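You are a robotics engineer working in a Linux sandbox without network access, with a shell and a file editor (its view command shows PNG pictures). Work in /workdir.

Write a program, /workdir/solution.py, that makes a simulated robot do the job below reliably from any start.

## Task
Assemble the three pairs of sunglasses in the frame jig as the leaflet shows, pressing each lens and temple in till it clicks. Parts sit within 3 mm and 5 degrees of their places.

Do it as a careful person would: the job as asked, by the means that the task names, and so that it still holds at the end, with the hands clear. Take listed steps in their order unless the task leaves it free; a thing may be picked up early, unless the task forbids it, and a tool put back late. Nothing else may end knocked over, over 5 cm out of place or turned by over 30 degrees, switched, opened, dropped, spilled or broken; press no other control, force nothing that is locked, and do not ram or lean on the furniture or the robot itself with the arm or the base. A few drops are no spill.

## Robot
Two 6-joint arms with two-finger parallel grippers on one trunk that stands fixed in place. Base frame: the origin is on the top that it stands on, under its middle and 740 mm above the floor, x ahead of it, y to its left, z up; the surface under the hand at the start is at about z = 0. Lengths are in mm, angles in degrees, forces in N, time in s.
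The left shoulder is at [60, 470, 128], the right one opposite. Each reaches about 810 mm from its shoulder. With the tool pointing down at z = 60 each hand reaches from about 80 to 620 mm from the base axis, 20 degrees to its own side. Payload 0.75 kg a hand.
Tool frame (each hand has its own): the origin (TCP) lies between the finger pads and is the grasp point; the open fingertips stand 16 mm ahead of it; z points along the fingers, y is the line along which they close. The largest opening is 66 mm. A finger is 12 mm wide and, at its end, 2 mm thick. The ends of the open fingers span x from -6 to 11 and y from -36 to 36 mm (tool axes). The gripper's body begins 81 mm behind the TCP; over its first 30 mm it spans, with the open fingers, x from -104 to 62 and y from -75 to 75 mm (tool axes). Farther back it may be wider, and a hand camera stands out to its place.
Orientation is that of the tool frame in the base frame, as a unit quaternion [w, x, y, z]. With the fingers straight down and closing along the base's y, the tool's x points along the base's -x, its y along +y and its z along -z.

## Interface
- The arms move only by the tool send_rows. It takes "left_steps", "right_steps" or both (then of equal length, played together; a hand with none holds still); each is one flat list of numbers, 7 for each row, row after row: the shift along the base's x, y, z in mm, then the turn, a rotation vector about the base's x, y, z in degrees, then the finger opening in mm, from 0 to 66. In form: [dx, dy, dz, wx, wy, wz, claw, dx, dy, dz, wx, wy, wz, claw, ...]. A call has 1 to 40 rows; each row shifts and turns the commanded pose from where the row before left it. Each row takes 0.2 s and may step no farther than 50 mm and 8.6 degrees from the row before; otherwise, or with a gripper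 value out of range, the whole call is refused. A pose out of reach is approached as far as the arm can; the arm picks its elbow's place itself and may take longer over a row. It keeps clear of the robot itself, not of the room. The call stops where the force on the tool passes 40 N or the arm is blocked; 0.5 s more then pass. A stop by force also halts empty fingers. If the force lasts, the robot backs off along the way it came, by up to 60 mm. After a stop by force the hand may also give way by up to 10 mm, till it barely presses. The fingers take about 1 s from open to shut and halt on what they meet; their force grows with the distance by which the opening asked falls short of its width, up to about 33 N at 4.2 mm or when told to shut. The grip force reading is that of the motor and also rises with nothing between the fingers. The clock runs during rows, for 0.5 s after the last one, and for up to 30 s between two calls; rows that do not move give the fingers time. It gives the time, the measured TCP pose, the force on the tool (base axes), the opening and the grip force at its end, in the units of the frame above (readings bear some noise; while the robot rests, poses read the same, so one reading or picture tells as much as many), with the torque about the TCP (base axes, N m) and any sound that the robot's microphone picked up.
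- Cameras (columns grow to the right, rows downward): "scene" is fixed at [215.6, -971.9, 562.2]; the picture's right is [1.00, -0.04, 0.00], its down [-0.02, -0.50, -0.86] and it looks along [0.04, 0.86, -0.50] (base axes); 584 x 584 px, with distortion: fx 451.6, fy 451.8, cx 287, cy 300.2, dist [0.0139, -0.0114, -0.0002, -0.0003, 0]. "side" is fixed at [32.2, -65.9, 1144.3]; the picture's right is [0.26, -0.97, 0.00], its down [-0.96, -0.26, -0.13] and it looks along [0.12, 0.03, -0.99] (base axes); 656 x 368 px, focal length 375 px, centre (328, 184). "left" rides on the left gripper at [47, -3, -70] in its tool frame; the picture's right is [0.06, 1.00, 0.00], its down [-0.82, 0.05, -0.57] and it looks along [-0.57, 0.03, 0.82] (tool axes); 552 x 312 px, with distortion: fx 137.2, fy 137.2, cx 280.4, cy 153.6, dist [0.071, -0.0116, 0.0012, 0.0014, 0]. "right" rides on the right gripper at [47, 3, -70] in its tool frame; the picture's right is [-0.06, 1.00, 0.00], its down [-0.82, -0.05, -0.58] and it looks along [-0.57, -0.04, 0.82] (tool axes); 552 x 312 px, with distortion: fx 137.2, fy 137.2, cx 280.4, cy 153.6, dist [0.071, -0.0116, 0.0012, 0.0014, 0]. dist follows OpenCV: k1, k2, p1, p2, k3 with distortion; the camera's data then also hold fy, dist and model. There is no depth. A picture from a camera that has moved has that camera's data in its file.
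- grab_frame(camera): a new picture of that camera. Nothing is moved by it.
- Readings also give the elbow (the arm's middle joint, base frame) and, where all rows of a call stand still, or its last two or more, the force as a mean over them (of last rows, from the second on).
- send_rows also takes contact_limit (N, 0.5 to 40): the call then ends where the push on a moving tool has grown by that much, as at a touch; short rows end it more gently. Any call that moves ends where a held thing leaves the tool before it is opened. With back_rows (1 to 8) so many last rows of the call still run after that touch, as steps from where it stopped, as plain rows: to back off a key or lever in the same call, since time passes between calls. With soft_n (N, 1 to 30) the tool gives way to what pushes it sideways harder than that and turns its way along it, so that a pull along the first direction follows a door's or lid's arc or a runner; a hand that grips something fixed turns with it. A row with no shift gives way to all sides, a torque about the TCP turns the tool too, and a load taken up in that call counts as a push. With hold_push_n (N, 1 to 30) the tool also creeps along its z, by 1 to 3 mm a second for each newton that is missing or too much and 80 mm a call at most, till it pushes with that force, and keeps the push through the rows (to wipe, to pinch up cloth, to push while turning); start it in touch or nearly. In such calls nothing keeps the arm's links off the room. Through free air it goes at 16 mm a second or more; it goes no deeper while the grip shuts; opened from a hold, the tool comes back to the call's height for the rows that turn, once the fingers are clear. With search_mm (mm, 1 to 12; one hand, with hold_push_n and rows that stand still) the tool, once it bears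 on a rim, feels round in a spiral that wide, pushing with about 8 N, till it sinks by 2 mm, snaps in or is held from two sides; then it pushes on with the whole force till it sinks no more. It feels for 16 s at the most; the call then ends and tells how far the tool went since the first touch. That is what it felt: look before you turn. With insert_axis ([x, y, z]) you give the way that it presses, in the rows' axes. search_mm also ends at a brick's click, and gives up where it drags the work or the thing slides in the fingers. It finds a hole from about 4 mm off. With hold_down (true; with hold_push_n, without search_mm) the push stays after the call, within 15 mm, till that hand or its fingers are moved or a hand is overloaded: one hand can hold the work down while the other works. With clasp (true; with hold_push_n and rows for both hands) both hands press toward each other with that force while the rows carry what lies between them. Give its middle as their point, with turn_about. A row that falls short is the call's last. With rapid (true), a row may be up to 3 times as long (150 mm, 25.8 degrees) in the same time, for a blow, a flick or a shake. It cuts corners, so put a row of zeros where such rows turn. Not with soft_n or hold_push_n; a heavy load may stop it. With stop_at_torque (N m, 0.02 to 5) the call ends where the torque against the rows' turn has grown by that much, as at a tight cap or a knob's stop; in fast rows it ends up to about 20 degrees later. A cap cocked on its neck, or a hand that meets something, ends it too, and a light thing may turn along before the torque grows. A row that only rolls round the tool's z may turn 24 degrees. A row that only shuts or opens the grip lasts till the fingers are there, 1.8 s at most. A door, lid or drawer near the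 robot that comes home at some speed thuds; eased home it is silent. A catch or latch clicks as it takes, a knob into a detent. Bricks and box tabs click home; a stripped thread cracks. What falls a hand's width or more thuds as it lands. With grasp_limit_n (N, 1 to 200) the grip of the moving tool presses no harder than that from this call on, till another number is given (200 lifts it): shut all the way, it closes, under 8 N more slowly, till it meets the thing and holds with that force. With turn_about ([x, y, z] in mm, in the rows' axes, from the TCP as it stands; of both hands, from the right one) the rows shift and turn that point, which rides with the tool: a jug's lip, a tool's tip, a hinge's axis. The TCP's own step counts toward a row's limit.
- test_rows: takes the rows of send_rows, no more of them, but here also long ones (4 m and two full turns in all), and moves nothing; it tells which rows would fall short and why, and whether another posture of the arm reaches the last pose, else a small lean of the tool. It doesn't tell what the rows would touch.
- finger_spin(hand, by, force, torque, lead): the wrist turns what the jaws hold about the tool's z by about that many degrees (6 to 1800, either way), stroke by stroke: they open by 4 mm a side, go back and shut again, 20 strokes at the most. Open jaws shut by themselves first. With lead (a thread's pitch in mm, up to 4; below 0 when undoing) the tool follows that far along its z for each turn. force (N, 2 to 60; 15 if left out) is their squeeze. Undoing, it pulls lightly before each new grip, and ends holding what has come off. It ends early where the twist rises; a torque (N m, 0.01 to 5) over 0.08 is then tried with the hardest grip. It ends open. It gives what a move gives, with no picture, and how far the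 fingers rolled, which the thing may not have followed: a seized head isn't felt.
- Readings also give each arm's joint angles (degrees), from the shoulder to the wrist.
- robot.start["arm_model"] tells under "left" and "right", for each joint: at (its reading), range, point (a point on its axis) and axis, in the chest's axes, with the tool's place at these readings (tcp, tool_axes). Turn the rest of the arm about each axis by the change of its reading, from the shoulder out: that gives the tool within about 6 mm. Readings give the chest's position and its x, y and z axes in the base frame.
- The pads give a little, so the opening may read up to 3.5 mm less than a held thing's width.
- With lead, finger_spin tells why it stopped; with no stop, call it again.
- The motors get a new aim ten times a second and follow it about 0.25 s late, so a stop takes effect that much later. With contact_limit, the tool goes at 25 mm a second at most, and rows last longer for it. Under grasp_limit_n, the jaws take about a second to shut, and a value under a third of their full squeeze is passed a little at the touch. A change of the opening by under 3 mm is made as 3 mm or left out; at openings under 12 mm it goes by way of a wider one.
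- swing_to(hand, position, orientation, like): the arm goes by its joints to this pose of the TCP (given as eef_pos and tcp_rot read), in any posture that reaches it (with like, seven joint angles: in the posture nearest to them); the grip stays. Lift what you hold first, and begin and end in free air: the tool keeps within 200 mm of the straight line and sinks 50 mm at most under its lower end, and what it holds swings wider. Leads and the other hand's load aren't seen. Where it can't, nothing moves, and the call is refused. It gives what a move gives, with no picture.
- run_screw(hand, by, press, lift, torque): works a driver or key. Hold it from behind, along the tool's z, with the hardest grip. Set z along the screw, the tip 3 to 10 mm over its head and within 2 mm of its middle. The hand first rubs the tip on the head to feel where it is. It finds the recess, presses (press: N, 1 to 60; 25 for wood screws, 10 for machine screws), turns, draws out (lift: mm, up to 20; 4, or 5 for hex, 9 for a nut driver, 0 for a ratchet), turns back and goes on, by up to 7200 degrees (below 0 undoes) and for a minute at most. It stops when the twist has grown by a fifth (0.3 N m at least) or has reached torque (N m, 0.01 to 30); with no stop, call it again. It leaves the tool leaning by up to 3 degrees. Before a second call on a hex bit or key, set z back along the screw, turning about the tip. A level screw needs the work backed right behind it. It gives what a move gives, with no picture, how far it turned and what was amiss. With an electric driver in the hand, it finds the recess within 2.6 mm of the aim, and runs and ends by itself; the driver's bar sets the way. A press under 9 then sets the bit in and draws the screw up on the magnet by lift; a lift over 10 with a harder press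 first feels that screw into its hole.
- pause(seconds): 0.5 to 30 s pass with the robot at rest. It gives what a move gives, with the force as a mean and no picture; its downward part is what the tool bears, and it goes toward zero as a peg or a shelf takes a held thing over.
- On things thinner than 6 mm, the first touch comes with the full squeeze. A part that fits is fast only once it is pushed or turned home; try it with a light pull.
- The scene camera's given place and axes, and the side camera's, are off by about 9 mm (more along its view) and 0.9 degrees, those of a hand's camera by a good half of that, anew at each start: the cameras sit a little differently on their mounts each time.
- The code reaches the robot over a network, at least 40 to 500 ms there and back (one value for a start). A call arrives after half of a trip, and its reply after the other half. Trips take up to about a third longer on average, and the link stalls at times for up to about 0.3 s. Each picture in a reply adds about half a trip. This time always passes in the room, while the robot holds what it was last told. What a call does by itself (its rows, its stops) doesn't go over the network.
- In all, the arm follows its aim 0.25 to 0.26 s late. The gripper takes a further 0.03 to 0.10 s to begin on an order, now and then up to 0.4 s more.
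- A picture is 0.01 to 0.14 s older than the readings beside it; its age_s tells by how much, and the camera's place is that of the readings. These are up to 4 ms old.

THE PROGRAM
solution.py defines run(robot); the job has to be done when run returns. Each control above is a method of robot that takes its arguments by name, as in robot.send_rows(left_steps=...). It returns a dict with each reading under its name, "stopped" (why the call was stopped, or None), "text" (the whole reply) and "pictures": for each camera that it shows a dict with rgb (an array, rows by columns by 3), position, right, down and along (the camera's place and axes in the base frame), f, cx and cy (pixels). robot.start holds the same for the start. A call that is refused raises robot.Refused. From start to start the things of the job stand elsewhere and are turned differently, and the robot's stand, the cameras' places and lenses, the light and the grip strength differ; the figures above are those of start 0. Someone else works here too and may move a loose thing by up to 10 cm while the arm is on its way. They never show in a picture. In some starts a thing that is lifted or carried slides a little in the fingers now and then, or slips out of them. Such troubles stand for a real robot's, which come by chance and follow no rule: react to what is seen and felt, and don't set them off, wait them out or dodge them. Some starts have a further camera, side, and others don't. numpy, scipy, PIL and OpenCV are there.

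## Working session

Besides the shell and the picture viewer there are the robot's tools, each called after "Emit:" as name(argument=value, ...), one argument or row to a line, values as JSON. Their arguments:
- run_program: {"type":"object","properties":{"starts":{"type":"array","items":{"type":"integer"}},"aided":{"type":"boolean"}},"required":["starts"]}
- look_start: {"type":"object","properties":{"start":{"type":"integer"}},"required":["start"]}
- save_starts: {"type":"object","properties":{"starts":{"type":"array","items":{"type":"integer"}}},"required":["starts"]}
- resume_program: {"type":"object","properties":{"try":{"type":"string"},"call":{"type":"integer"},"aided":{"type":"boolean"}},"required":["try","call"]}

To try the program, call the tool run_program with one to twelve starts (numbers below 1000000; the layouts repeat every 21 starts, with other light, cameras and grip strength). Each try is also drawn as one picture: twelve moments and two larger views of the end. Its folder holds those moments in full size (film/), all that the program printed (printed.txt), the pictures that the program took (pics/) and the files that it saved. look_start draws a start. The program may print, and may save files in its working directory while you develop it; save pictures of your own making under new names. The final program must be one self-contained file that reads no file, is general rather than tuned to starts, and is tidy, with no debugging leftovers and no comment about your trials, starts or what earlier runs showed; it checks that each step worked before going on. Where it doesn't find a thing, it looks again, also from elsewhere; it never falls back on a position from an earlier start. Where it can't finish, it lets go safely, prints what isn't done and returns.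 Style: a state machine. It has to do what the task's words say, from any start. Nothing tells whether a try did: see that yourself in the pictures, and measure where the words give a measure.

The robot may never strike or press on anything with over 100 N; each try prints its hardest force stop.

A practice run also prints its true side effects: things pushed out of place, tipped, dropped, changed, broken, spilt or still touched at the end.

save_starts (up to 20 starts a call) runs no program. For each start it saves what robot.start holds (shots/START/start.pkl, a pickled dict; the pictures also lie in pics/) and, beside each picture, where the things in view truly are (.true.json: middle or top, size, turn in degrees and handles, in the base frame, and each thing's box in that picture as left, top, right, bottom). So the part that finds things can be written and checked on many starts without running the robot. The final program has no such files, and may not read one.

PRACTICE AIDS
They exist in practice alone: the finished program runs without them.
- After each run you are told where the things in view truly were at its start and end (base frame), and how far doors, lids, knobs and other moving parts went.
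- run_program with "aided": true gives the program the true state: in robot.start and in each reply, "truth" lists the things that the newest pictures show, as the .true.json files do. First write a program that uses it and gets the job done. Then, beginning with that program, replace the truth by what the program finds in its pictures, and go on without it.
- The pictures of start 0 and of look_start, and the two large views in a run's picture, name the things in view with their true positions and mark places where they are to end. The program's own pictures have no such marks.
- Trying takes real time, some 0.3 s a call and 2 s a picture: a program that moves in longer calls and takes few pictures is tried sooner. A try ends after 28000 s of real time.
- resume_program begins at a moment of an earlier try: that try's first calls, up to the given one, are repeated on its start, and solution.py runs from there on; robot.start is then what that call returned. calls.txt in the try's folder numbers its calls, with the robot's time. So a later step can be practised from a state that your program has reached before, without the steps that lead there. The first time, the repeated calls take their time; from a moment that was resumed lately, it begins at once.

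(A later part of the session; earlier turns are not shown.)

Emit:
run_program(
  starts=[312,313,314,315,316,317,318,319,320],
)

```text
start 312: the program ran to its end; ended at 1666 s after 941 calls; force stops 0; side effects: none; picture: runs/067_start312/film.png
truly, at the start (base frame, mm): black sunglass front middle [230.0, 160.0, 21.0], turned -176.0 degrees; brown sunglass front middle [307.0, -10.0, 18.0], turned 48.0 degrees; red sunglass front middle [439.0, 5.0, 22.0], turned -90.0 degrees; green left-hand lens middle [418.0, -204.0, 25.0], turned -90.0 degrees; green right-hand lens middle [419.0, -278.0, 25.0], turned -90.0 degrees; orange left-hand lens middle [266.0, -205.0, 25.0], turned -90.0 degrees; orange right-hand lens middle [267.0, -279.0, 25.0], turned -90.0 degrees; grey left-hand lens middle [342.0, -205.0, 25.0], turned -90.0 degrees; grey right-hand lens middle [343.0, -278.0, 25.0], turned -90.0 degrees; black left-hand plug-in temple middle [354.0, -133.0, 4.0], turned 58.0 degrees; black right-hand plug-in temple middle [517.0, -310.0, 6.0], turned -121.0 degrees; brown left-hand plug-in temple middle [476.0, -108.0, 4.0], turned 138.0 degrees; brown right-hand plug-in temple middle [286.0, -487.0, 3.0], turned 25.0 degrees; red left-hand plug-in temple middle [193.0, -249.0, 4.0], turned -26.0 degrees; red right-hand plug-in temple middle [435.0, -401.0, 3.0], turned -48.0 degrees; cotton mop middle [415.0, 440.0, 9.0], turned -90.0 degrees
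truly, at the end (base frame, mm): black sunglass front middle [277.0, -30.0, 21.0], turned -91.0 degrees; brown sunglass front middle [356.0, -30.0, 18.0], turned -90.0 degrees; red sunglass front middle [436.0, -30.0, 18.0], turned -90.0 degrees; green left-hand lens middle [277.0, 5.0, 20.0], turned -91.0 degrees; green right-hand lens middle [275.0, -65.0, 17.0], turned -91.0 degrees; orange left-hand lens middle [355.0, 5.0, 15.0], turned -90.0 degrees; orange right-hand lens middle [355.0, -65.0, 15.0], turned -90.0 degrees; grey left-hand lens middle [435.0, 5.0, 15.0], turned -90.0 degrees; grey right-hand lens middle [435.0, -64.0, 15.0], turned -90.0 degrees; black left-hand plug-in temple middle [271.0, 27.0, 98.0], turned -92.0 degrees; black right-hand plug-in temple middle [269.0, -93.0, 92.0], turned -94.0 degrees; brown left-hand plug-in temple middle [351.0, 30.0, 92.0], turned -90.0 degrees; brown right-hand plug-in temple middle [351.0, -90.0, 92.0], turned -90.0 degrees; red left-hand plug-in temple middle [431.0, 31.0, 92.0], turned -90.0 degrees; red right-hand plug-in temple middle [431.0, -89.0, 92.0], turned -93.0 degrees; temple holder middle [321.0, -387.0, 17.0], turned -93.0 degrees
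All three pairs are assembled.

start 313: the program ran to its end; ended at 1312 s after 854 calls; force stops 0; side effects: none; picture: runs/067_start313/film.png
truly, at the start (base frame, mm): black sunglass front middle [339.0, 26.0, 18.0], turned -20.0 degrees; brown sunglass front middle [241.0, 214.0, 24.0], turned -115.0 degrees; red sunglass front middle [362.0, 323.0, 11.0], turned 148.0 degrees; green left-hand lens middle [423.0, -133.0, 25.0], turned -85.0 degrees; green right-hand lens middle [430.0, -207.0, 25.0], turned -85.0 degrees; orange left-hand lens middle [272.0, -147.0, 25.0], turned -85.0 degrees; orange right-hand lens middle [278.0, -220.0, 25.0], turned -85.0 degrees; grey left-hand lens middle [347.0, -140.0, 25.0], turned -85.0 degrees; grey right-hand lens middle [354.0, -213.0, 25.0], turned -85.0 degrees; black left-hand plug-in temple middle [528.0, -353.0, 3.0], turned 120.0 degrees; black right-hand plug-in temple middle [148.0, -326.0, 3.0], turned -19.0 degrees; brown left-hand plug-in temple middle [124.0, -302.0, 6.0], turned 180.0 degrees; brown right-hand plug-in temple middle [213.0, -144.0, 6.0], turned -112.0 degrees; red left-hand plug-in temple middle [445.0, -384.0, 6.0], turned 62.0 degrees; red right-hand plug-in temple middle [544.0, -289.0, 3.0], turned 151.0 degrees; temple holder middle [375.0, -322.0, 17.0], turned -90.0 degrees
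truly, at the end (base frame, mm): black sunglass front middle [276.0, 19.0, 18.0], turned -90.0 degrees; brown sunglass front middle [356.0, 19.0, 18.0], turned -90.0 degrees; red sunglass front middle [435.0, 20.0, 18.0], turned -90.0 degrees; green left-hand lens middle [275.0, 54.0, 15.0], turned -90.0 degrees; green right-hand lens middle [275.0, -15.0, 15.0], turned -90.0 degrees; orange left-hand lens middle [355.0, 54.0, 15.0], turned -91.0 degrees; orange right-hand lens middle [355.0, -15.0, 15.0], turned -90.0 degrees; grey left-hand lens middle [434.0, 55.0, 15.0], turned -90.0 degrees; grey right-hand lens middle [435.0, -15.0, 15.0], turned -89.0 degrees; black left-hand plug-in temple middle [271.0, 80.0, 92.0], turned -91.0 degrees; black right-hand plug-in temple middle [271.0, -40.0, 92.0], turned -92.0 degrees; brown left-hand plug-in temple middle [351.0, 79.0, 92.0], turned -89.0 degrees; brown right-hand plug-in temple middle [351.0, -41.0, 92.0], turned -91.0 degrees; red left-hand plug-in temple middle [430.0, 80.0, 92.0], turned -89.0 degrees; red right-hand plug-in temple middle [431.0, -40.0, 92.0], turned -91.0 degrees; temple holder middle [375.0, -322.0, 17.0], turned -90.0 degrees
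All three pairs are assembled.

start 314: the program ran to its end; ended at 1295 s after 844 calls; force stops 0; side effects: none; picture: runs/067_start314/film.png
truly, at the start (base frame, mm): black sunglass front middle [189.0, 75.0, 13.0], turned 143.0 degrees; brown sunglass front middle [422.0, 171.0, 11.0], turned -8.0 degrees; red sunglass front middle [460.0, 357.0, 12.0], turned 151.0 degrees; green left-hand lens middle [420.0, -150.0, 25.0], turned -93.0 degrees; green right-hand lens middle [417.0, -223.0, 25.0], turned -93.0 degrees; orange left-hand lens middle [268.0, -142.0, 25.0], turned -93.0 degrees; orange right-hand lens middle [265.0, -216.0, 25.0], turned -93.0 degrees; grey left-hand lens middle [344.0, -146.0, 25.0], turned -93.0 degrees; grey right-hand lens middle [341.0, -219.0, 25.0], turned -93.0 degrees; black left-hand plug-in temple middle [436.0, -405.0, 4.0], turned 68.0 degrees; black right-hand plug-in temple middle [247.0, -297.0, 8.0], turned 134.0 degrees; brown left-hand plug-in temple middle [484.0, -70.0, 4.0], turned 144.0 degrees; brown right-hand plug-in temple middle [553.0, -285.0, 3.0], turned 156.0 degrees; red left-hand plug-in temple middle [271.0, -334.0, 4.0], turned -31.0 degrees; red right-hand plug-in temple middle [198.0, -208.0, 3.0], turned -44.0 degrees; cotton mop middle [415.0, 490.0, 9.0], turned -90.0 degrees
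truly, at the end (base frame, mm): black sunglass front middle [275.0, 19.0, 18.0], turned -90.0 degrees; brown sunglass front middle [355.0, 20.0, 18.0], turned -90.0 degrees; red sunglass front middle [435.0, 20.0, 18.0], turned -90.0 degrees; green left-hand lens middle [274.0, 54.0, 15.0], turned -90.0 degrees; green right-hand lens middle [274.0, -15.0, 15.0], turned -89.0 degrees; orange left-hand lens middle [354.0, 54.0, 15.0], turned -90.0 degrees; orange right-hand lens middle [354.0, -15.0, 15.0], turned -90.0 degrees; grey left-hand lens middle [435.0, 55.0, 15.0], turned -90.0 degrees; grey right-hand lens middle [434.0, -15.0, 15.0], turned -90.0 degrees; black left-hand plug-in temple middle [270.0, 80.0, 92.0], turned -90.0 degrees; black right-hand plug-in temple middle [270.0, -41.0, 92.0], turned -91.0 degrees; brown left-hand plug-in temple middle [350.0, 80.0, 92.0], turned -89.0 degrees; brown right-hand plug-in temple middle [351.0, -40.0, 92.0], turned -92.0 degrees; red left-hand plug-in temple middle [431.0, 80.0, 92.0], turned -91.0 degrees; red right-hand plug-in temple middle [431.0, -40.0, 92.0], turned -92.0 degrees; temple holder middle [375.0, -322.0, 17.0], turned -90.0 degrees
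All three pairs are assembled.

start 315: the program ran to its end; ended at 1734 s after 1069 calls; force stops 0; side effects: none; picture: runs/067_start315/film.png
truly, at the start (base frame, mm): black sunglass front middle [256.0, 337.0, 16.0], turned 17.0 degrees; brown sunglass front middle [348.0, -28.0, 22.0], turned 28.0 degrees; red sunglass front middle [319.0, 95.0, 24.0], turned -21.0 degrees; green left-hand lens middle [430.0, -143.0, 25.0], turned -90.0 degrees; green right-hand lens middle [430.0, -217.0, 25.0], turned -90.0 degrees; orange left-hand lens middle [278.0, -143.0, 25.0], turned -90.0 degrees; orange right-hand lens middle [278.0, -217.0, 25.0], turned -90.0 degrees; grey left-hand lens middle [354.0, -143.0, 25.0], turned -90.0 degrees; grey right-hand lens middle [354.0, -217.0, 25.0], turned -90.0 degrees; black left-hand plug-in temple middle [110.0, -263.0, 4.0], turned -69.0 degrees; black right-hand plug-in temple middle [515.0, -427.0, 3.0], turned -87.0 degrees; brown left-hand plug-in temple middle [589.0, -312.0, 4.0], turned -61.0 degrees; brown right-hand plug-in temple middle [192.0, -120.0, 3.0], turned -80.0 degrees; red left-hand plug-in temple middle [267.0, -455.0, 4.0], turned -86.0 degrees; red right-hand plug-in temple middle [486.0, -351.0, 4.0], turned -19.0 degrees; lens rest middle [355.0, -180.0, 12.0], turned -90.0 degrees
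truly, at the end (base frame, mm): black sunglass front middle [275.0, 20.0, 18.0], turned -90.0 degrees; brown sunglass front middle [356.0, 20.0, 18.0], turned -90.0 degrees; red sunglass front middle [435.0, 19.0, 18.0], turned -90.0 degrees; green left-hand lens middle [274.0, 54.0, 15.0], turned -90.0 degrees; green right-hand lens middle [274.0, -15.0, 15.0], turned -91.0 degrees; orange left-hand lens middle [355.0, 54.0, 15.0], turned -90.0 degrees; orange right-hand lens middle [355.0, -15.0, 15.0], turned -90.0 degrees; grey left-hand lens middle [434.0, 54.0, 15.0], turned -90.0 degrees; grey right-hand lens middle [434.0, -15.0, 15.0], turned -90.0 degrees; black left-hand plug-in temple middle [270.0, 80.0, 92.0], turned -90.0 degrees; black right-hand plug-in temple middle [270.0, -40.0, 92.0], turned -90.0 degrees; brown left-hand plug-in temple middle [351.0, 80.0, 92.0], turned -91.0 degrees; brown right-hand plug-in temple middle [351.0, -40.0, 92.0], turned -91.0 degrees; red left-hand plug-in temple middle [431.0, 79.0, 92.0], turned -89.0 degrees; red right-hand plug-in temple middle [430.0, -41.0, 92.0], turned -91.0 degrees; temple holder middle [375.0, -322.0, 17.0], turned -90.0 degrees
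All three pairs are assembled.

start 316: the program ran to its end; ended at 1767 s after 932 calls; force stops 0; side effects: none; picture: runs/067_start316/film.png
truly, at the start (base frame, mm): black sunglass front middle [201.0, 43.0, 6.0], turned -98.0 degrees; brown sunglass front middle [230.0, 237.0, 10.0], turned 113.0 degrees; red sunglass front middle [322.0, 81.0, 21.0], turned -89.0 degrees; green left-hand lens middle [430.0, -193.0, 25.0], turned -90.0 degrees; green right-hand lens middle [430.0, -267.0, 25.0], turned -90.0 degrees; orange left-hand lens middle [278.0, -193.0, 25.0], turned -90.0 degrees; orange right-hand lens middle [278.0, -267.0, 25.0], turned -90.0 degrees; grey left-hand lens middle [354.0, -193.0, 25.0], turned -90.0 degrees; grey right-hand lens middle [354.0, -267.0, 25.0], turned -90.0 degrees; black left-hand plug-in temple middle [288.0, -459.0, 4.0], turned 37.0 degrees; black right-hand plug-in temple middle [606.0, -361.0, 3.0], turned 133.0 degrees; brown left-hand plug-in temple middle [220.0, -390.0, 4.0], turned 110.0 degrees; brown right-hand plug-in temple middle [283.0, -483.0, 2.0], turned -93.0 degrees; red left-hand plug-in temple middle [231.0, -100.0, 7.0], turned -68.0 degrees; red right-hand plug-in temple middle [94.0, -134.0, 3.0], turned -56.0 degrees; cotton mop middle [415.0, 440.0, 9.0], turned -90.0 degrees
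truly, at the end (base frame, mm): black sunglass front middle [275.0, -30.0, 18.0], turned -90.0 degrees; brown sunglass front middle [355.0, -30.0, 18.0], turned -90.0 degrees; red sunglass front middle [436.0, -31.0, 18.0], turned -90.0 degrees; green left-hand lens middle [274.0, 4.0, 15.0], turned -89.0 degrees; green right-hand lens middle [274.0, -65.0, 15.0], turned -90.0 degrees; orange left-hand lens middle [354.0, 5.0, 15.0], turned -90.0 degrees; orange right-hand lens middle [355.0, -65.0, 15.0], turned -90.0 degrees; grey left-hand lens middle [435.0, 4.0, 15.0], turned -91.0 degrees; grey right-hand lens middle [435.0, -65.0, 15.0], turned -90.0 degrees; black left-hand plug-in temple middle [270.0, 30.0, 92.0], turned -90.0 degrees; black right-hand plug-in temple middle [270.0, -91.0, 92.0], turned -89.0 degrees; brown left-hand plug-in temple middle [350.0, 30.0, 92.0], turned -90.0 degrees; brown right-hand plug-in temple middle [351.0, -90.0, 92.0], turned -91.0 degrees; red left-hand plug-in temple middle [431.0, 30.0, 92.0], turned -90.0 degrees; red right-hand plug-in temple middle [431.0, -91.0, 92.0], turned -89.0 degrees; new felt wheel middle [305.0, 490.0, 10.0], turned -90.0 degrees
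All three pairs are assembled.
Setbacks on the way: the fingers did not get hold of a front.

start 317: the program ran to its end; ended at 1584 s after 1044 calls; force stops 0; side effects: none; picture: runs/067_start317/film.png
truly, at the start (base frame, mm): black sunglass front middle [339.0, 246.0, 24.0], turned 82.0 degrees; brown sunglass front middle [469.0, 316.0, 16.0], turned 171.0 degrees; red sunglass front middle [376.0, -41.0, 23.0], turned -165.0 degrees; green left-hand lens middle [430.0, -143.0, 25.0], turned -90.0 degrees; green right-hand lens middle [430.0, -217.0, 25.0], turned -90.0 degrees; orange left-hand lens middle [278.0, -143.0, 25.0], turned -90.0 degrees; orange right-hand lens middle [278.0, -217.0, 25.0], turned -90.0 degrees; grey left-hand lens middle [354.0, -143.0, 25.0], turned -90.0 degrees; grey right-hand lens middle [354.0, -217.0, 25.0], turned -90.0 degrees; black left-hand plug-in temple middle [352.0, -419.0, 3.0], turned 145.0 degrees; black right-hand plug-in temple middle [311.0, -377.0, 3.0], turned -112.0 degrees; brown left-hand plug-in temple middle [515.0, -276.0, 4.0], turned -60.0 degrees; brown right-hand plug-in temple middle [222.0, -85.0, 3.0], turned 177.0 degrees; red left-hand plug-in temple middle [609.0, -347.0, 4.0], turned -68.0 degrees; red right-hand plug-in temple middle [164.0, -319.0, 3.0], turned -150.0 degrees; temple holder middle [375.0, -322.0, 17.0], turned -90.0 degrees
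truly, at the end (base frame, mm): black sunglass front middle [275.0, 19.0, 18.0], turned -90.0 degrees; brown sunglass front middle [355.0, 19.0, 18.0], turned -90.0 degrees; red sunglass front middle [435.0, 19.0, 18.0], turned -90.0 degrees; green left-hand lens middle [274.0, 54.0, 15.0], turned -89.0 degrees; green right-hand lens middle [274.0, -15.0, 15.0], turned -90.0 degrees; orange left-hand lens middle [354.0, 54.0, 15.0], turned -90.0 degrees; orange right-hand lens middle [355.0, -15.0, 15.0], turned -89.0 degrees; grey left-hand lens middle [435.0, 54.0, 15.0], turned -90.0 degrees; grey right-hand lens middle [435.0, -15.0, 15.0], turned -90.0 degrees; black left-hand plug-in temple middle [270.0, 80.0, 92.0], turned -90.0 degrees; black right-hand plug-in temple middle [270.0, -41.0, 92.0], turned -91.0 degrees; brown left-hand plug-in temple middle [350.0, 80.0, 92.0], turned -90.0 degrees; brown right-hand plug-in temple middle [351.0, -41.0, 92.0], turned -89.0 degrees; red left-hand plug-in temple middle [431.0, 80.0, 92.0], turned -90.0 degrees; red right-hand plug-in temple middle [431.0, -41.0, 92.0], turned -91.0 degrees; temple holder middle [375.0, -322.0, 17.0], turned -90.0 degrees
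All three pairs are assembled.

start 318: the program ran to its end; ended at 2504 s after 1467 calls; force stops 44, the hardest at 68 N; side effects: none; picture: runs/067_start318/film.png
truly, at the start (base frame, mm): black sunglass front middle [311.0, -17.0, 18.0], turned 175.0 degrees; brown sunglass front middle [328.0, 274.0, 23.0], turned -180.0 degrees; red sunglass front middle [293.0, 81.0, 24.0], turned 179.0 degrees; green left-hand lens middle [397.0, -138.0, 25.0], turned -85.0 degrees; green right-hand lens middle [404.0, -211.0, 25.0], turned -85.0 degrees; orange left-hand lens middle [246.0, -151.0, 25.0], turned -85.0 degrees; orange right-hand lens middle [253.0, -225.0, 25.0], turned -85.0 degrees; grey left-hand lens middle [322.0, -145.0, 25.0], turned -85.0 degrees; grey right-hand lens middle [328.0, -218.0, 25.0], turned -85.0 degrees; black left-hand plug-in temple middle [156.0, -301.0, 4.0], turned 64.0 degrees; black right-hand plug-in temple middle [413.0, -449.0, 3.0], turned 115.0 degrees; brown left-hand plug-in temple middle [552.0, -243.0, 4.0], turned -117.0 degrees; brown right-hand plug-in temple middle [393.0, -455.0, 12.0], turned 124.0 degrees; red left-hand plug-in temple middle [585.0, -316.0, 4.0], turned -30.0 degrees; red right-hand plug-in temple middle [552.0, -384.0, 3.0], turned 179.0 degrees; cotton mop middle [415.0, 490.0, 9.0], turned -90.0 degrees
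truly, at the end (base frame, mm): black sunglass front middle [126.0, 294.0, 24.0], turned -60.0 degrees; brown sunglass front middle [356.0, 20.0, 18.0], turned -90.0 degrees; red sunglass front middle [435.0, 20.0, 18.0], turned -90.0 degrees; green left-hand lens middle [111.0, 326.0, 23.0], turned -60.0 degrees; green right-hand lens middle [146.0, 266.0, 23.0], turned -60.0 degrees; orange left-hand lens middle [355.0, 55.0, 15.0], turned -90.0 degrees; orange right-hand lens middle [355.0, -14.0, 15.0], turned -90.0 degrees; grey left-hand lens middle [434.0, 55.0, 15.0], turned -90.0 degrees; grey right-hand lens middle [434.0, -15.0, 15.0], turned -90.0 degrees; black left-hand plug-in temple middle [32.0, 310.0, 20.0], turned -60.0 degrees; black right-hand plug-in temple middle [92.0, 203.0, 20.0], turned -58.0 degrees; brown left-hand plug-in temple middle [351.0, 81.0, 92.0], turned -90.0 degrees; brown right-hand plug-in temple middle [351.0, -39.0, 92.0], turned -93.0 degrees; red left-hand plug-in temple middle [430.0, 80.0, 92.0], turned -90.0 degrees; red right-hand plug-in temple middle [430.0, -40.0, 92.0], turned -90.0 degrees; temple holder middle [375.0, -322.0, 17.0], turned -90.0 degrees
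l passed its limit at 49 N (the readings are from after the stop); the commanded pose is now the measured one); the left arm was stopped on its way (stopped in row 2 (left hand): the force on the tool passed its limit at 51 N (the readings are from after the stop); the commanded pose is now the measured one); the left arm was stopped on its way (stopped in row 2 (left hand): the force on the tool passed its limit at 58 N (the readings are from after the stop); the commanded pose is now the measured one); the left arm was stopped on its way (stopped in row 2 (left hand): the force on the tool passed its limit at 56 N (the readings are from after the stop); the commanded pose is now the measured one); the left arm was stopped on its way (stopped in row 2 (left hand): the force on the tool passed its limit at 48 N (the readings are from after the stop); the commanded pose is now the measured one); the left arm was stopped on its way (stopped in row 2 (left hand): the force on the tool passed its limit at 55 N (the readings are from after the stop); the commanded pose is now the measured one); the left arm was stopped on its way (stopped in row 2 (left hand): the force on the tool passed its limit at 64 N (the readings are from after the stop); the commanded pose is now the measured one); the left arm was stopped on its way (stopped in row 2 (left hand): the force on the tool passed its limit at 50 N (the readings are from after the stop); the commanded pose is now the measured one); the left arm was stopped on its way (stopped in row 2 (left hand): the force on the tool passed its limit at 50 N (the readings are from after the stop); the commanded pose is now the measured one); the left arm was stopped on its way (stopped in row 2 (left hand): the force on the tool passed its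 limit at 63 N (the readings are from after the stop); the commanded pose is now the measured one); the left arm was stopped on its way (stopped in row 2 (left hand): the force on the tool passed its limit at 50 N (the readings are from after the stop); the commanded pose is now the measured one); the left arm was stopped on its way (stopped in row 2 (left hand): the force on the tool passed its limit at 50 N (the readings are from after the stop); the commanded pose is now the measured one); the left arm was stopped on its way (stopped in row 2 (left hand): the force on the tool passed its limit at 49 N (the readings are from after the stop); the commanded pose is now the measured one).

start 319: the program ran to its end; ended at 215 s after 207 calls; force stops 50, the hardest at 40 N; side effects: none; picture: runs/067_start319/film.png
truly, at the start (base frame, mm): black sunglass front middle [331.0, 19.0, 18.0], turned -156.0 degrees; brown sunglass front middle [352.0, 169.0, 23.0], turned 139.0 degrees; red sunglass front middle [112.0, 248.0, 15.0], turned 152.0 degrees; green left-hand lens middle [430.0, -143.0, 25.0], turned -90.0 degrees; green right-hand lens middle [430.0, -217.0, 25.0], turned -90.0 degrees; orange left-hand lens middle [278.0, -143.0, 25.0], turned -90.0 degrees; orange right-hand lens middle [278.0, -217.0, 25.0], turned -90.0 degrees; grey left-hand lens middle [354.0, -143.0, 25.0], turned -90.0 degrees; grey right-hand lens middle [354.0, -217.0, 25.0], turned -90.0 degrees; black left-hand plug-in temple middle [547.0, -368.0, 4.0], turned 100.0 degrees; black right-hand plug-in temple middle [346.0, -448.0, 3.0], turned -85.0 degrees; brown left-hand plug-in temple middle [129.0, -111.0, 4.0], turned -60.0 degrees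; brown right-hand plug-in temple middle [209.0, -317.0, 3.0], turned -45.0 degrees; red left-hand plug-in temple middle [111.0, -290.0, 4.0], turned 72.0 degrees; red right-hand plug-in temple middle [192.0, -365.0, 3.0], turned 150.0 degrees; lens rest middle [355.0, -180.0, 12.0], turned -90.0 degrees
truly, at the end (base frame, mm): black sunglass front middle [331.0, 19.0, 18.0], turned -156.0 degrees; brown sunglass front middle [352.0, 169.0, 23.0], turned 139.0 degrees; red sunglass front middle [112.0, 248.0, 15.0], turned 152.0 degrees; green left-hand lens middle [430.0, -143.0, 25.0], turned -90.0 degrees; green right-hand lens middle [430.0, -217.0, 25.0], turned -90.0 degrees; orange left-hand lens middle [278.0, -143.0, 25.0], turned -90.0 degrees; orange right-hand lens middle [278.0, -217.0, 25.0], turned -90.0 degrees; grey left-hand lens middle [354.0, -143.0, 25.0], turned -90.0 degrees; grey right-hand lens middle [354.0, -217.0, 25.0], turned -90.0 degrees; black left-hand plug-in temple middle [547.0, -368.0, 4.0], turned 100.0 degrees; black right-hand plug-in temple middle [346.0, -448.0, 3.0], turned -85.0 degrees; brown left-hand plug-in temple middle [129.0, -111.0, 4.0], turned -60.0 degrees; brown right-hand plug-in temple middle [209.0, -317.0, 3.0], turned -45.0 degrees; red left-hand plug-in temple middle [111.0, -290.0, 4.0], turned 72.0 degrees; red right-hand plug-in temple middle [192.0, -365.0, 3.0], turned 150.0 degrees; temple holder middle [436.0, -351.0, 17.0], turned -89.0 degrees
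l passed its limit at 40 N (the readings are from after the stop); the commanded pose is now the measured one); the left arm was stopped on its way (stopped in row 3 (left hand): the force on the tool passed its limit at 40 N (the readings are from after the stop); the commanded pose is now the measured one); the left arm was stopped on its way (stopped in row 3 (left hand): the force on the tool passed its limit at 40 N (the readings are from after the stop); the commanded pose is now the measured one); the left arm was stopped on its way (stopped in row 3 (left hand): the force on the tool passed its limit at 40 N (the readings are from after the stop); the commanded pose is now the measured one); the left arm was stopped on its way (stopped in row 3 (left hand): the force on the tool passed its limit at 40 N (the readings are from after the stop); the commanded pose is now the measured one); the left arm was stopped on its way (stopped in row 3 (left hand): the force on the tool passed its limit at 40 N (the readings are from after the stop); the commanded pose is now the measured one); the left arm was stopped on its way (stopped in row 3 (left hand): the force on the tool passed its limit at 40 N (the readings are from after the stop); the commanded pose is now the measured one); the left arm was stopped on its way (stopped in row 3 (left hand): the force on the tool passed its limit at 40 N (the readings are from after the stop); the commanded pose is now the measured one); the left arm was stopped on its way (stopped in row 3 (left hand): the force on the tool passed its limit at 40 N (the readings are from after the stop); the commanded pose is now the measured one); the left arm was stopped on its way (stopped in row 3 (left hand): the force on the tool passed its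 limit at 40 N (the readings are from after the stop); the commanded pose is now the measured one); the left arm was stopped on its way (stopped in row 3 (left hand): the force on the tool passed its limit at 40 N (the readings are from after the stop); the commanded pose is now the measured one); the left arm was stopped on its way (stopped in row 3 (left hand): the force on the tool passed its limit at 40 N (the readings are from after the stop); the commanded pose is now the measured one); the left arm was stopped on its way (stopped in row 3 (left hand): the force on the tool passed its limit at 40 N (the readings are from after the stop); the commanded pose is now the measured one).

start 320: the program ran to its end; ended at 1456 s after 952 calls; force stops 0; side effects: none; picture: runs/067_start320/film.png
truly, at the start (base frame, mm): black sunglass front middle [331.0, 372.0, 19.0], turned 114.0 degrees; brown sunglass front middle [182.0, 87.0, 13.0], turned -161.0 degrees; red sunglass front middle [235.0, 339.0, 21.0], turned 125.0 degrees; green left-hand lens middle [427.0, -148.0, 25.0], turned -90.0 degrees; green right-hand lens middle [427.0, -221.0, 25.0], turned -90.0 degrees; orange left-hand lens middle [275.0, -148.0, 25.0], turned -90.0 degrees; orange right-hand lens middle [275.0, -222.0, 25.0], turned -90.0 degrees; grey left-hand lens middle [351.0, -148.0, 25.0], turned -90.0 degrees; grey right-hand lens middle [351.0, -221.0, 25.0], turned -90.0 degrees; black left-hand plug-in temple middle [568.0, -267.0, 4.0], turned -78.0 degrees; black right-hand plug-in temple middle [268.0, -391.0, 3.0], turned 67.0 degrees; brown left-hand plug-in temple middle [195.0, -121.0, 4.0], turned -38.0 degrees; brown right-hand plug-in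 temple middle [477.0, -401.0, 3.0], turned -112.0 degrees; red left-hand plug-in temple middle [105.0, -278.0, 4.0], turned -89.0 degrees; red right-hand plug-in temple middle [278.0, -445.0, 5.0], turned 122.0 degrees; temple holder middle [375.0, -322.0, 17.0], turned -90.0 degrees
truly, at the end (base frame, mm): black sunglass front middle [276.0, 20.0, 18.0], turned -90.0 degrees; brown sunglass front middle [355.0, 19.0, 18.0], turned -90.0 degrees; red sunglass front middle [435.0, 20.0, 18.0], turned -90.0 degrees; green left-hand lens middle [275.0, 55.0, 15.0], turned -90.0 degrees; green right-hand lens middle [275.0, -15.0, 15.0], turned -90.0 degrees; orange left-hand lens middle [354.0, 54.0, 15.0], turned -90.0 degrees; orange right-hand lens middle [354.0, -15.0, 15.0], turned -89.0 degrees; grey left-hand lens middle [435.0, 55.0, 15.0], turned -90.0 degrees; grey right-hand lens middle [434.0, -15.0, 15.0], turned -90.0 degrees; black left-hand plug-in temple middle [271.0, 80.0, 92.0], turned -89.0 degrees; black right-hand plug-in temple middle [271.0, -40.0, 92.0], turned -90.0 degrees; brown left-hand plug-in temple middle [350.0, 80.0, 92.0], turned -91.0 degrees; brown right-hand plug-in temple middle [350.0, -41.0, 92.0], turned -89.0 degrees; red left-hand plug-in temple middle [431.0, 80.0, 92.0], turned -91.0 degrees; red right-hand plug-in temple middle [430.0, -40.0, 92.0], turned -92.0 degrees; temple holder middle [375.0, -322.0, 17.0], turned -90.0 degrees
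All three pairs are assembled.
```

```bash
cd /workdir
for k in 318 319; do echo == $k; head -c 900 runs/067_start$k/printed.txt; echo; tr ';' '\n' < runs/067_start$k/printed.txt | grep -v "commanded pose" | cut -c1-120 | sed 's/at [0-9]* N.*//' | uniq -c | head -20; done; head -24 runs/067_start319/calls.txt | tr '\n' ' '; ls runs/067_start319/pics | head -20; cat src/e_calibration.py | sed -n '/^def calibrate/,$p'
```

```text
== 318
Not done: the black pair's right temple.
Setbacks on the way: a temple has slipped from the fingers; the right arm was stopped on its way (stopped in row 23 (right hand): the force on the tool passed its limit at 52 N (the readings are from after the stop); the commanded pose is now the measured one); the left arm was stopped on its way (stopped in row 20 (left hand): the force on the tool passed its limit at 52 N (the readings are from after the stop); the commanded pose is now the measured one); the left arm was stopped on its way (stopped in row 2 (left hand): the force on the tool passed its limit at 49 N (the readings are from after the stop); the commanded pose is now the measured one); the left arm was stopped on its way (stopped in row 2 (left hand): the force on the tool passed its limit at 50 N (the readings are from after the stop); the commanded pose is now the measured one);
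      1 Not done: the black pair's right temple.
      1 Setbacks on the way: a temple has slipped from the fingers
      1  the right arm was stopped on its way (stopped in row 23 (right hand): the force on the tool passed its limit 
      1  the left arm was stopped on its way (stopped in row 20 (left hand): the force on the tool passed its limit 
     42  the left arm was stopped on its way (stopped in row 2 (left hand): the force on the tool passed its limit 
== 319
Not done: the red pair's front, the brown pair's front, the black pair's front, the red pair's left lens, the brown pair's left lens, the black pair's left lens, the red pair's right lens, the brown pair's right lens, the black pair's right lens, the red pair's left temple, the brown pair's left temple, the black pair's left temple, the red pair's right temple, the brown pair's right temple, the black pair's right temple.
Setbacks on the way: the left arm was stopped on its way (stopped in row 6 (left hand): the force on the tool passed its limit at 40 N (the readings are from after the stop); the commanded pose is now the measured one); the left arm was stopped on its way (stopped in row 3 (left hand): the force on the tool passed its limit at 40 N (the readings are from after the stop); the commanded pose is now the measured one); the left arm was stopped on its way (stopped in row 3 (
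      1 Not done: the red pair's front, the brown pair's front, the black pair's front, the red pair's left lens, the brown pair
      1 Setbacks on the way: the left arm was stopped on its way (stopped in row 6 (left hand): the force on the tool passed its
      3  the left arm was stopped on its way (stopped in row 3 (left hand): the force on the tool passed its limit 
      1  the left arm was stopped on its way (stopped in row 2 (left hand): the force on the tool passed its limit 
      1  the left arm was stopped on its way (stopped in row 3 (left hand): the force on the tool passed its limit 
      1  the left arm was stopped on its way (stopped in row 2 (left hand): the force on the tool passed its limit 
      2  the left arm was stopped on its way (stopped in row 3 (left hand): the force on the tool passed its limit 
      1  the left arm was stopped on its way (stopped in row 2 (left hand): the force on the tool passed its limit 
     27  the left arm was stopped on its way (stopped in row 3 (left hand): the force on the tool passed its limit 
      1  the left arm was stopped on its way (stopped in row 2 (left hand): the force on the tool passed its limit 
     12  the left arm was stopped on its way (stopped in row 3 (left hand): the force on the tool passed its limit 
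1 0.9 s swing_to 2 1.9 s swing_to 3 3.2 s send_rows 4 4.2 s swing_to 5 4.4 s grab_frame 6 6.9 s send_rows 7 8.1 s swing_to 8 9.0 s swing_to 9 9.3 s grab_frame 10 11.0 s send_rows 11 12.1 s swing_to 12 13.1 s swing_to 13 13.3 s grab_frame 14 15.1 s send_rows 15 16.3 s swing_to 16 17.2 s swing_to 17 17.5 s grab_frame 18 19.4 s send_rows 19 20.5 s swing_to 20 21.5 s swing_to 21 21.7 s grab_frame 22 23.4 s send_rows 23 24.5 s swing_to 24 25.5 s swing_to 000_left.json
000_left.png
000_right.json
000_right.png
000_scene.json
000_scene.png
000_side.json
000_side.png
005_left.json
005_left.png
010_left.json
010_left.png
015_left.json
015_left.png
020_left.json
020_left.png
024_left.json
024_left.png
029_left.json
029_left.png
def calibrate_camera(arm, shots):
    """Finds where the camera truly sits on the hand."""
    shots = [in_tool_frame(arm, shot) for shot in shots]
    found = fit_fingers(shots, find_fingers(shots[0], shots[0].opening))
    if found.score > 0.6:
        arm.camera = inverse(found.pose) @ arm.read_camera
    return found.score > 0.6


def sighting(shot, found):
    """What a fit of the jig tells: the joints, the jig's pose before the camera, and its weight."""
    spread = np.linalg.inv(found.certainty + 1e-6 * np.eye(6)) + np.diag([0.15, 0.15, 0.15, 0.04, 0.04, 0.04]) ** 2
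    axes = np.kron(np.eye(2), found.pose[:3, :3])
    return shot.q, inverse(shot.pose) @ found.pose, np.linalg.cholesky(np.linalg.inv(spread)).T @ axes


def calibrate_joints(arm, sightings):
    """Finds the arm's place beside the jig and the zero of its joints."""
    q, seen, _ = sightings[0]
    first = forward(arm.shoulder, q) @ arm.camera @ seen
    spreads = np.array([50, 50, 1.0, 20, 0.4, 0.6, 3.0, 2.0, 4.0])

    def mount(x):
        return inverse(shift(first[0, 3] + x[0], first[1, 3] + x[1], x[2]) @ rz(heading(first[:3, 0]) + x[3]))

    def misses(x):
        jigs = [mount(x) @ forward(arm.shoulder, q + np.r_[0, x[4:]]) @ arm.camera @ seen for q, seen, _ in sightings]
        return np.concatenate([s[2] @ difference(jig, np.eye(4)) for s, jig in zip(sightings, jigs)] + [x / spreads])

    x = least_squares(misses, np.zeros(9), loss="soft_l1", f_scale=2.0).x
    arm.mount, arm.offsets = mount(x), np.r_[0, x[4:]]
    return np.sqrt(np.mean(misses(x) ** 2))


CALIBRATION_VIEWS = [  # point on the jig, distance, yaw, tilt, lean and finger opening, for the right arm
    ((0, 0, 12), 210, 110, 18, 0, 45), ((-20, 20, 12), 200, 90, 58, 0, 25), ((20, 0, 12), 200, 45, 35, 0, 66),
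    ((0, -20, 12), 200, -10, 30, 0, 35), ((-50, -30, 12), 190, 10, 0, -12, 15), ((-20, 0, 12), 170, 70, 10, 0, 66)]


def first_reached(arm, poses):
    return next((q for q in map(arm.joints, poses) if q is not None), None)


def first_sighting(room, arm):
    """Looks for the jig from high up, at one place after another."""
    for x, y, yaw in ((0, 0, 60), (-20, -90, 45), (-20, 90, 75), (-80, 0, 20)):
        q = arm.joints(arm.viewpoint((x, y, 0), 330, -arm.sign * yaw, 12))
        if q is not None:
            room.go(arm, q)
            shot = arm.look()
            found = find_jig(shot)
            if found.score > 0.5 and found.count > 150:
                return shot, found
    raise Setback("the jig is not to be seen")


def calibrate(room, arm):
    """Measures the camera's place against the fingers, and the arm's against the jig."""
    arm.claw = OPEN
    shots = [arm.look()]
    calibrate_camera(arm, shots)
    shot, found = first_sighting(room, arm)
    seen = [(shot, found)]
    calibrate_joints(arm, [sighting(shot, found)])
    for target, distance, yaw, tilt, lean, claw in CALIBRATION_VIEWS:
        mirror = -arm.sign
        q = first_reached(arm, [arm.viewpoint(np.subtract(target, (0.6 * nearer, nearer, 0)) * (1, mirror, 1), distance,
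                                          mirror * yaw, tilt + 0.15 * nearer, mirror * lean) for nearer in (0, 30, 60, 90)])
        if q is None:
            continue
        arm.claw = claw
        room.go(arm, q)
        shot = arm.look()
        shots.append(shot)
        found = fit_jig(shot, np.eye(4))
        if len(seen) < 3 and found.score < 0.6:
            found = max(found, find_jig(shot), key=lambda each: each.score * (norm(each.pose[:3, 3]) < 45))
        if found.score > 0.5:
            seen.append((shot, found))
            calibrate_joints(arm, [sighting(*pair) for pair in seen])
    if not calibrate_camera(arm, shots) or len(seen) < 4 or calibrate_joints(arm, [sighting(*pair) for pair in seen]) > 5:
        raise Setback(f"the {arm.side} arm's measures of the jig do not agree")
    print("calibrated", arm.side, len(seen), calibrate_joints(arm, [sighting(*pair) for pair in seen]), arm.offsets, difference(inverse(arm.mount), np.eye(4)), [round(f.score, 2) for _, f in seen])  # dev
```

View /workdir/runs/067_start319/film.png

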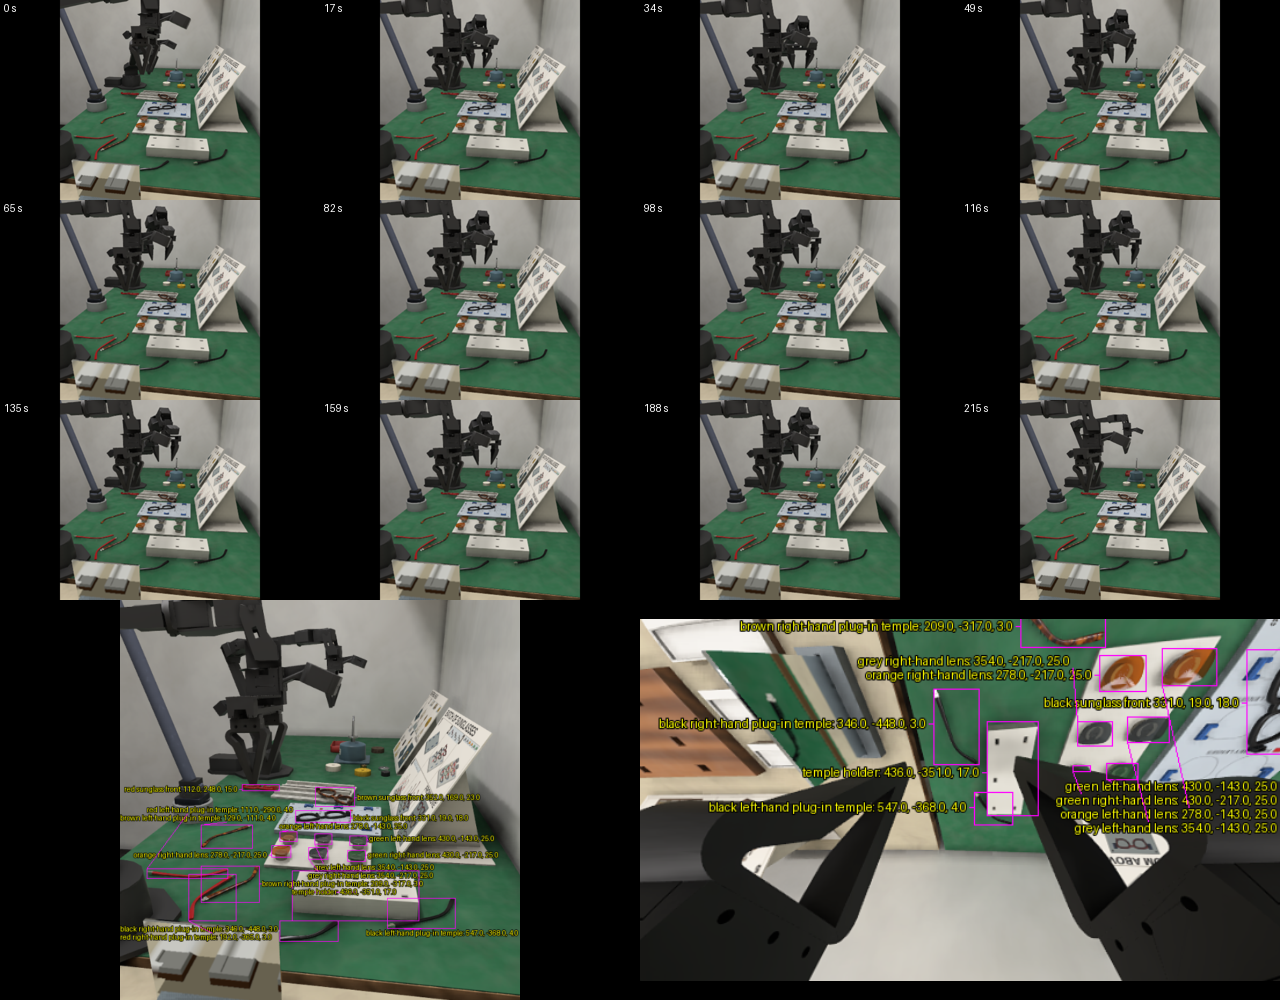

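```bash
cd /workdir; ls; wc -l src/*; ls runs | tail -15
```

```text
G.pkl
__pycache__
al_005_start20.pkl
al_005_start5.pkl
ba.py
cal.pkl
crook.pkl
dev.py
dry.py
e10.py
e11.py
e12.py
e13.py
e14.py
e15.py
e16.py
e17.py
e18.py
e19.py
e20.py
e21.py
e22.py
e23.py
e24.py
e25.py
e26.py
e27.py
e28.py
e29.py
e30.py
ed.py
final_058.py
final_066.py
fing.pkl
fing1.py
fing2.py
fing3.py
fing4.py
fing80.pkl
fingx.pkl
front.pkl
geo.py
harness.py
hook.py
hook_feel.py
hook_inj.py
hook_rub.py
hook_temples.py
hook_unfill.py
hook_wedge.py
hook_wipe.py
inj.py
jig3.py
jigmap.pkl
jigmap.py
jigmap2.py
kin1.py
lens.pkl
lib.py
m_front.py
m_lens.py
m_temple.py
m_temple2.py
mk.py
p1.py
p10.py
p2.py
p3.py
p4.py
p5.py
p6.py
p7.py
p8.py
p9.py
p_common.py
p_exp.py
p_ins.py
p_plain.py
p_run.py
pics
plug.py
rng.sh
runs
sb.sh
shots
solution.py
src
src_v10
src_v11
src_v12
src_v13
src_v14
src_v15
src_v16
src_v17_draw
src_v18
src_v5
src_v6
src_v7
src_v8
src_v9
start0
t1.py
t10.py
t100.py
t101.py
t102.py
t103.py
t11.py
t12.py
t13.py
t14.py
t15.py
t16.py
t17.py
t18.py
t19.py
t2.py
t20.py
t21.py
t22.py
t23.py
t24.py
t25.py
t26.py
t27.py
t28.py
t29.py
t3.py
t30.py
t31.py
t32.py
t33.py
t34.py
t35.py
t36.py
t37.py
t38.py
t39.py
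t4.py
t40.py
t41.py
t42.py
t43.py
t44.py
t45.py
t46.py
t47.py
t48.py
t49.py
t5.py
t50.py
t51.py
t52.py
t53.py
t54.py
t55.py
t56.py
t57.py
t6.py
t60.py
t61.py
t62.py
t63.py
t64.py
t65.py
t66.py
t67.py
t68.py
t69.py
t7.py
t70.py
t71.py
t72.py
t73.py
t74.py
t75.py
t76.py
t77.py
t78.py
t79.py
t8.py
t80.py
t81.py
t82.py
t83.py
t84.py
t85.py
t86.py
t87.py
t88.py
t89.py
t9.py
t90.py
t91.py
t92.py
t93.py
t94.py
t95.py
t96.py
t97.py
t98.py
t99.py
temple.pkl
temple2.pkl
util.py
v
views.pkl
   140 src/a_geometry.py
   151 src/b_models.py
   298 src/c_vision.py
   336 src/d_arm.py
    91 src/e_calibration.py
   186 src/f_room.py
   234 src/g_finding.py
   103 src/h_handling.py
   227 src/i_planning.py
   551 src/j_job.py
  2317 total
066_start306
066_start307
066_start308
066_start309
066_start310
066_start311
067_start312
067_start313
067_start314
067_start315
067_start316
067_start317
067_start318
067_start319
067_start320
```

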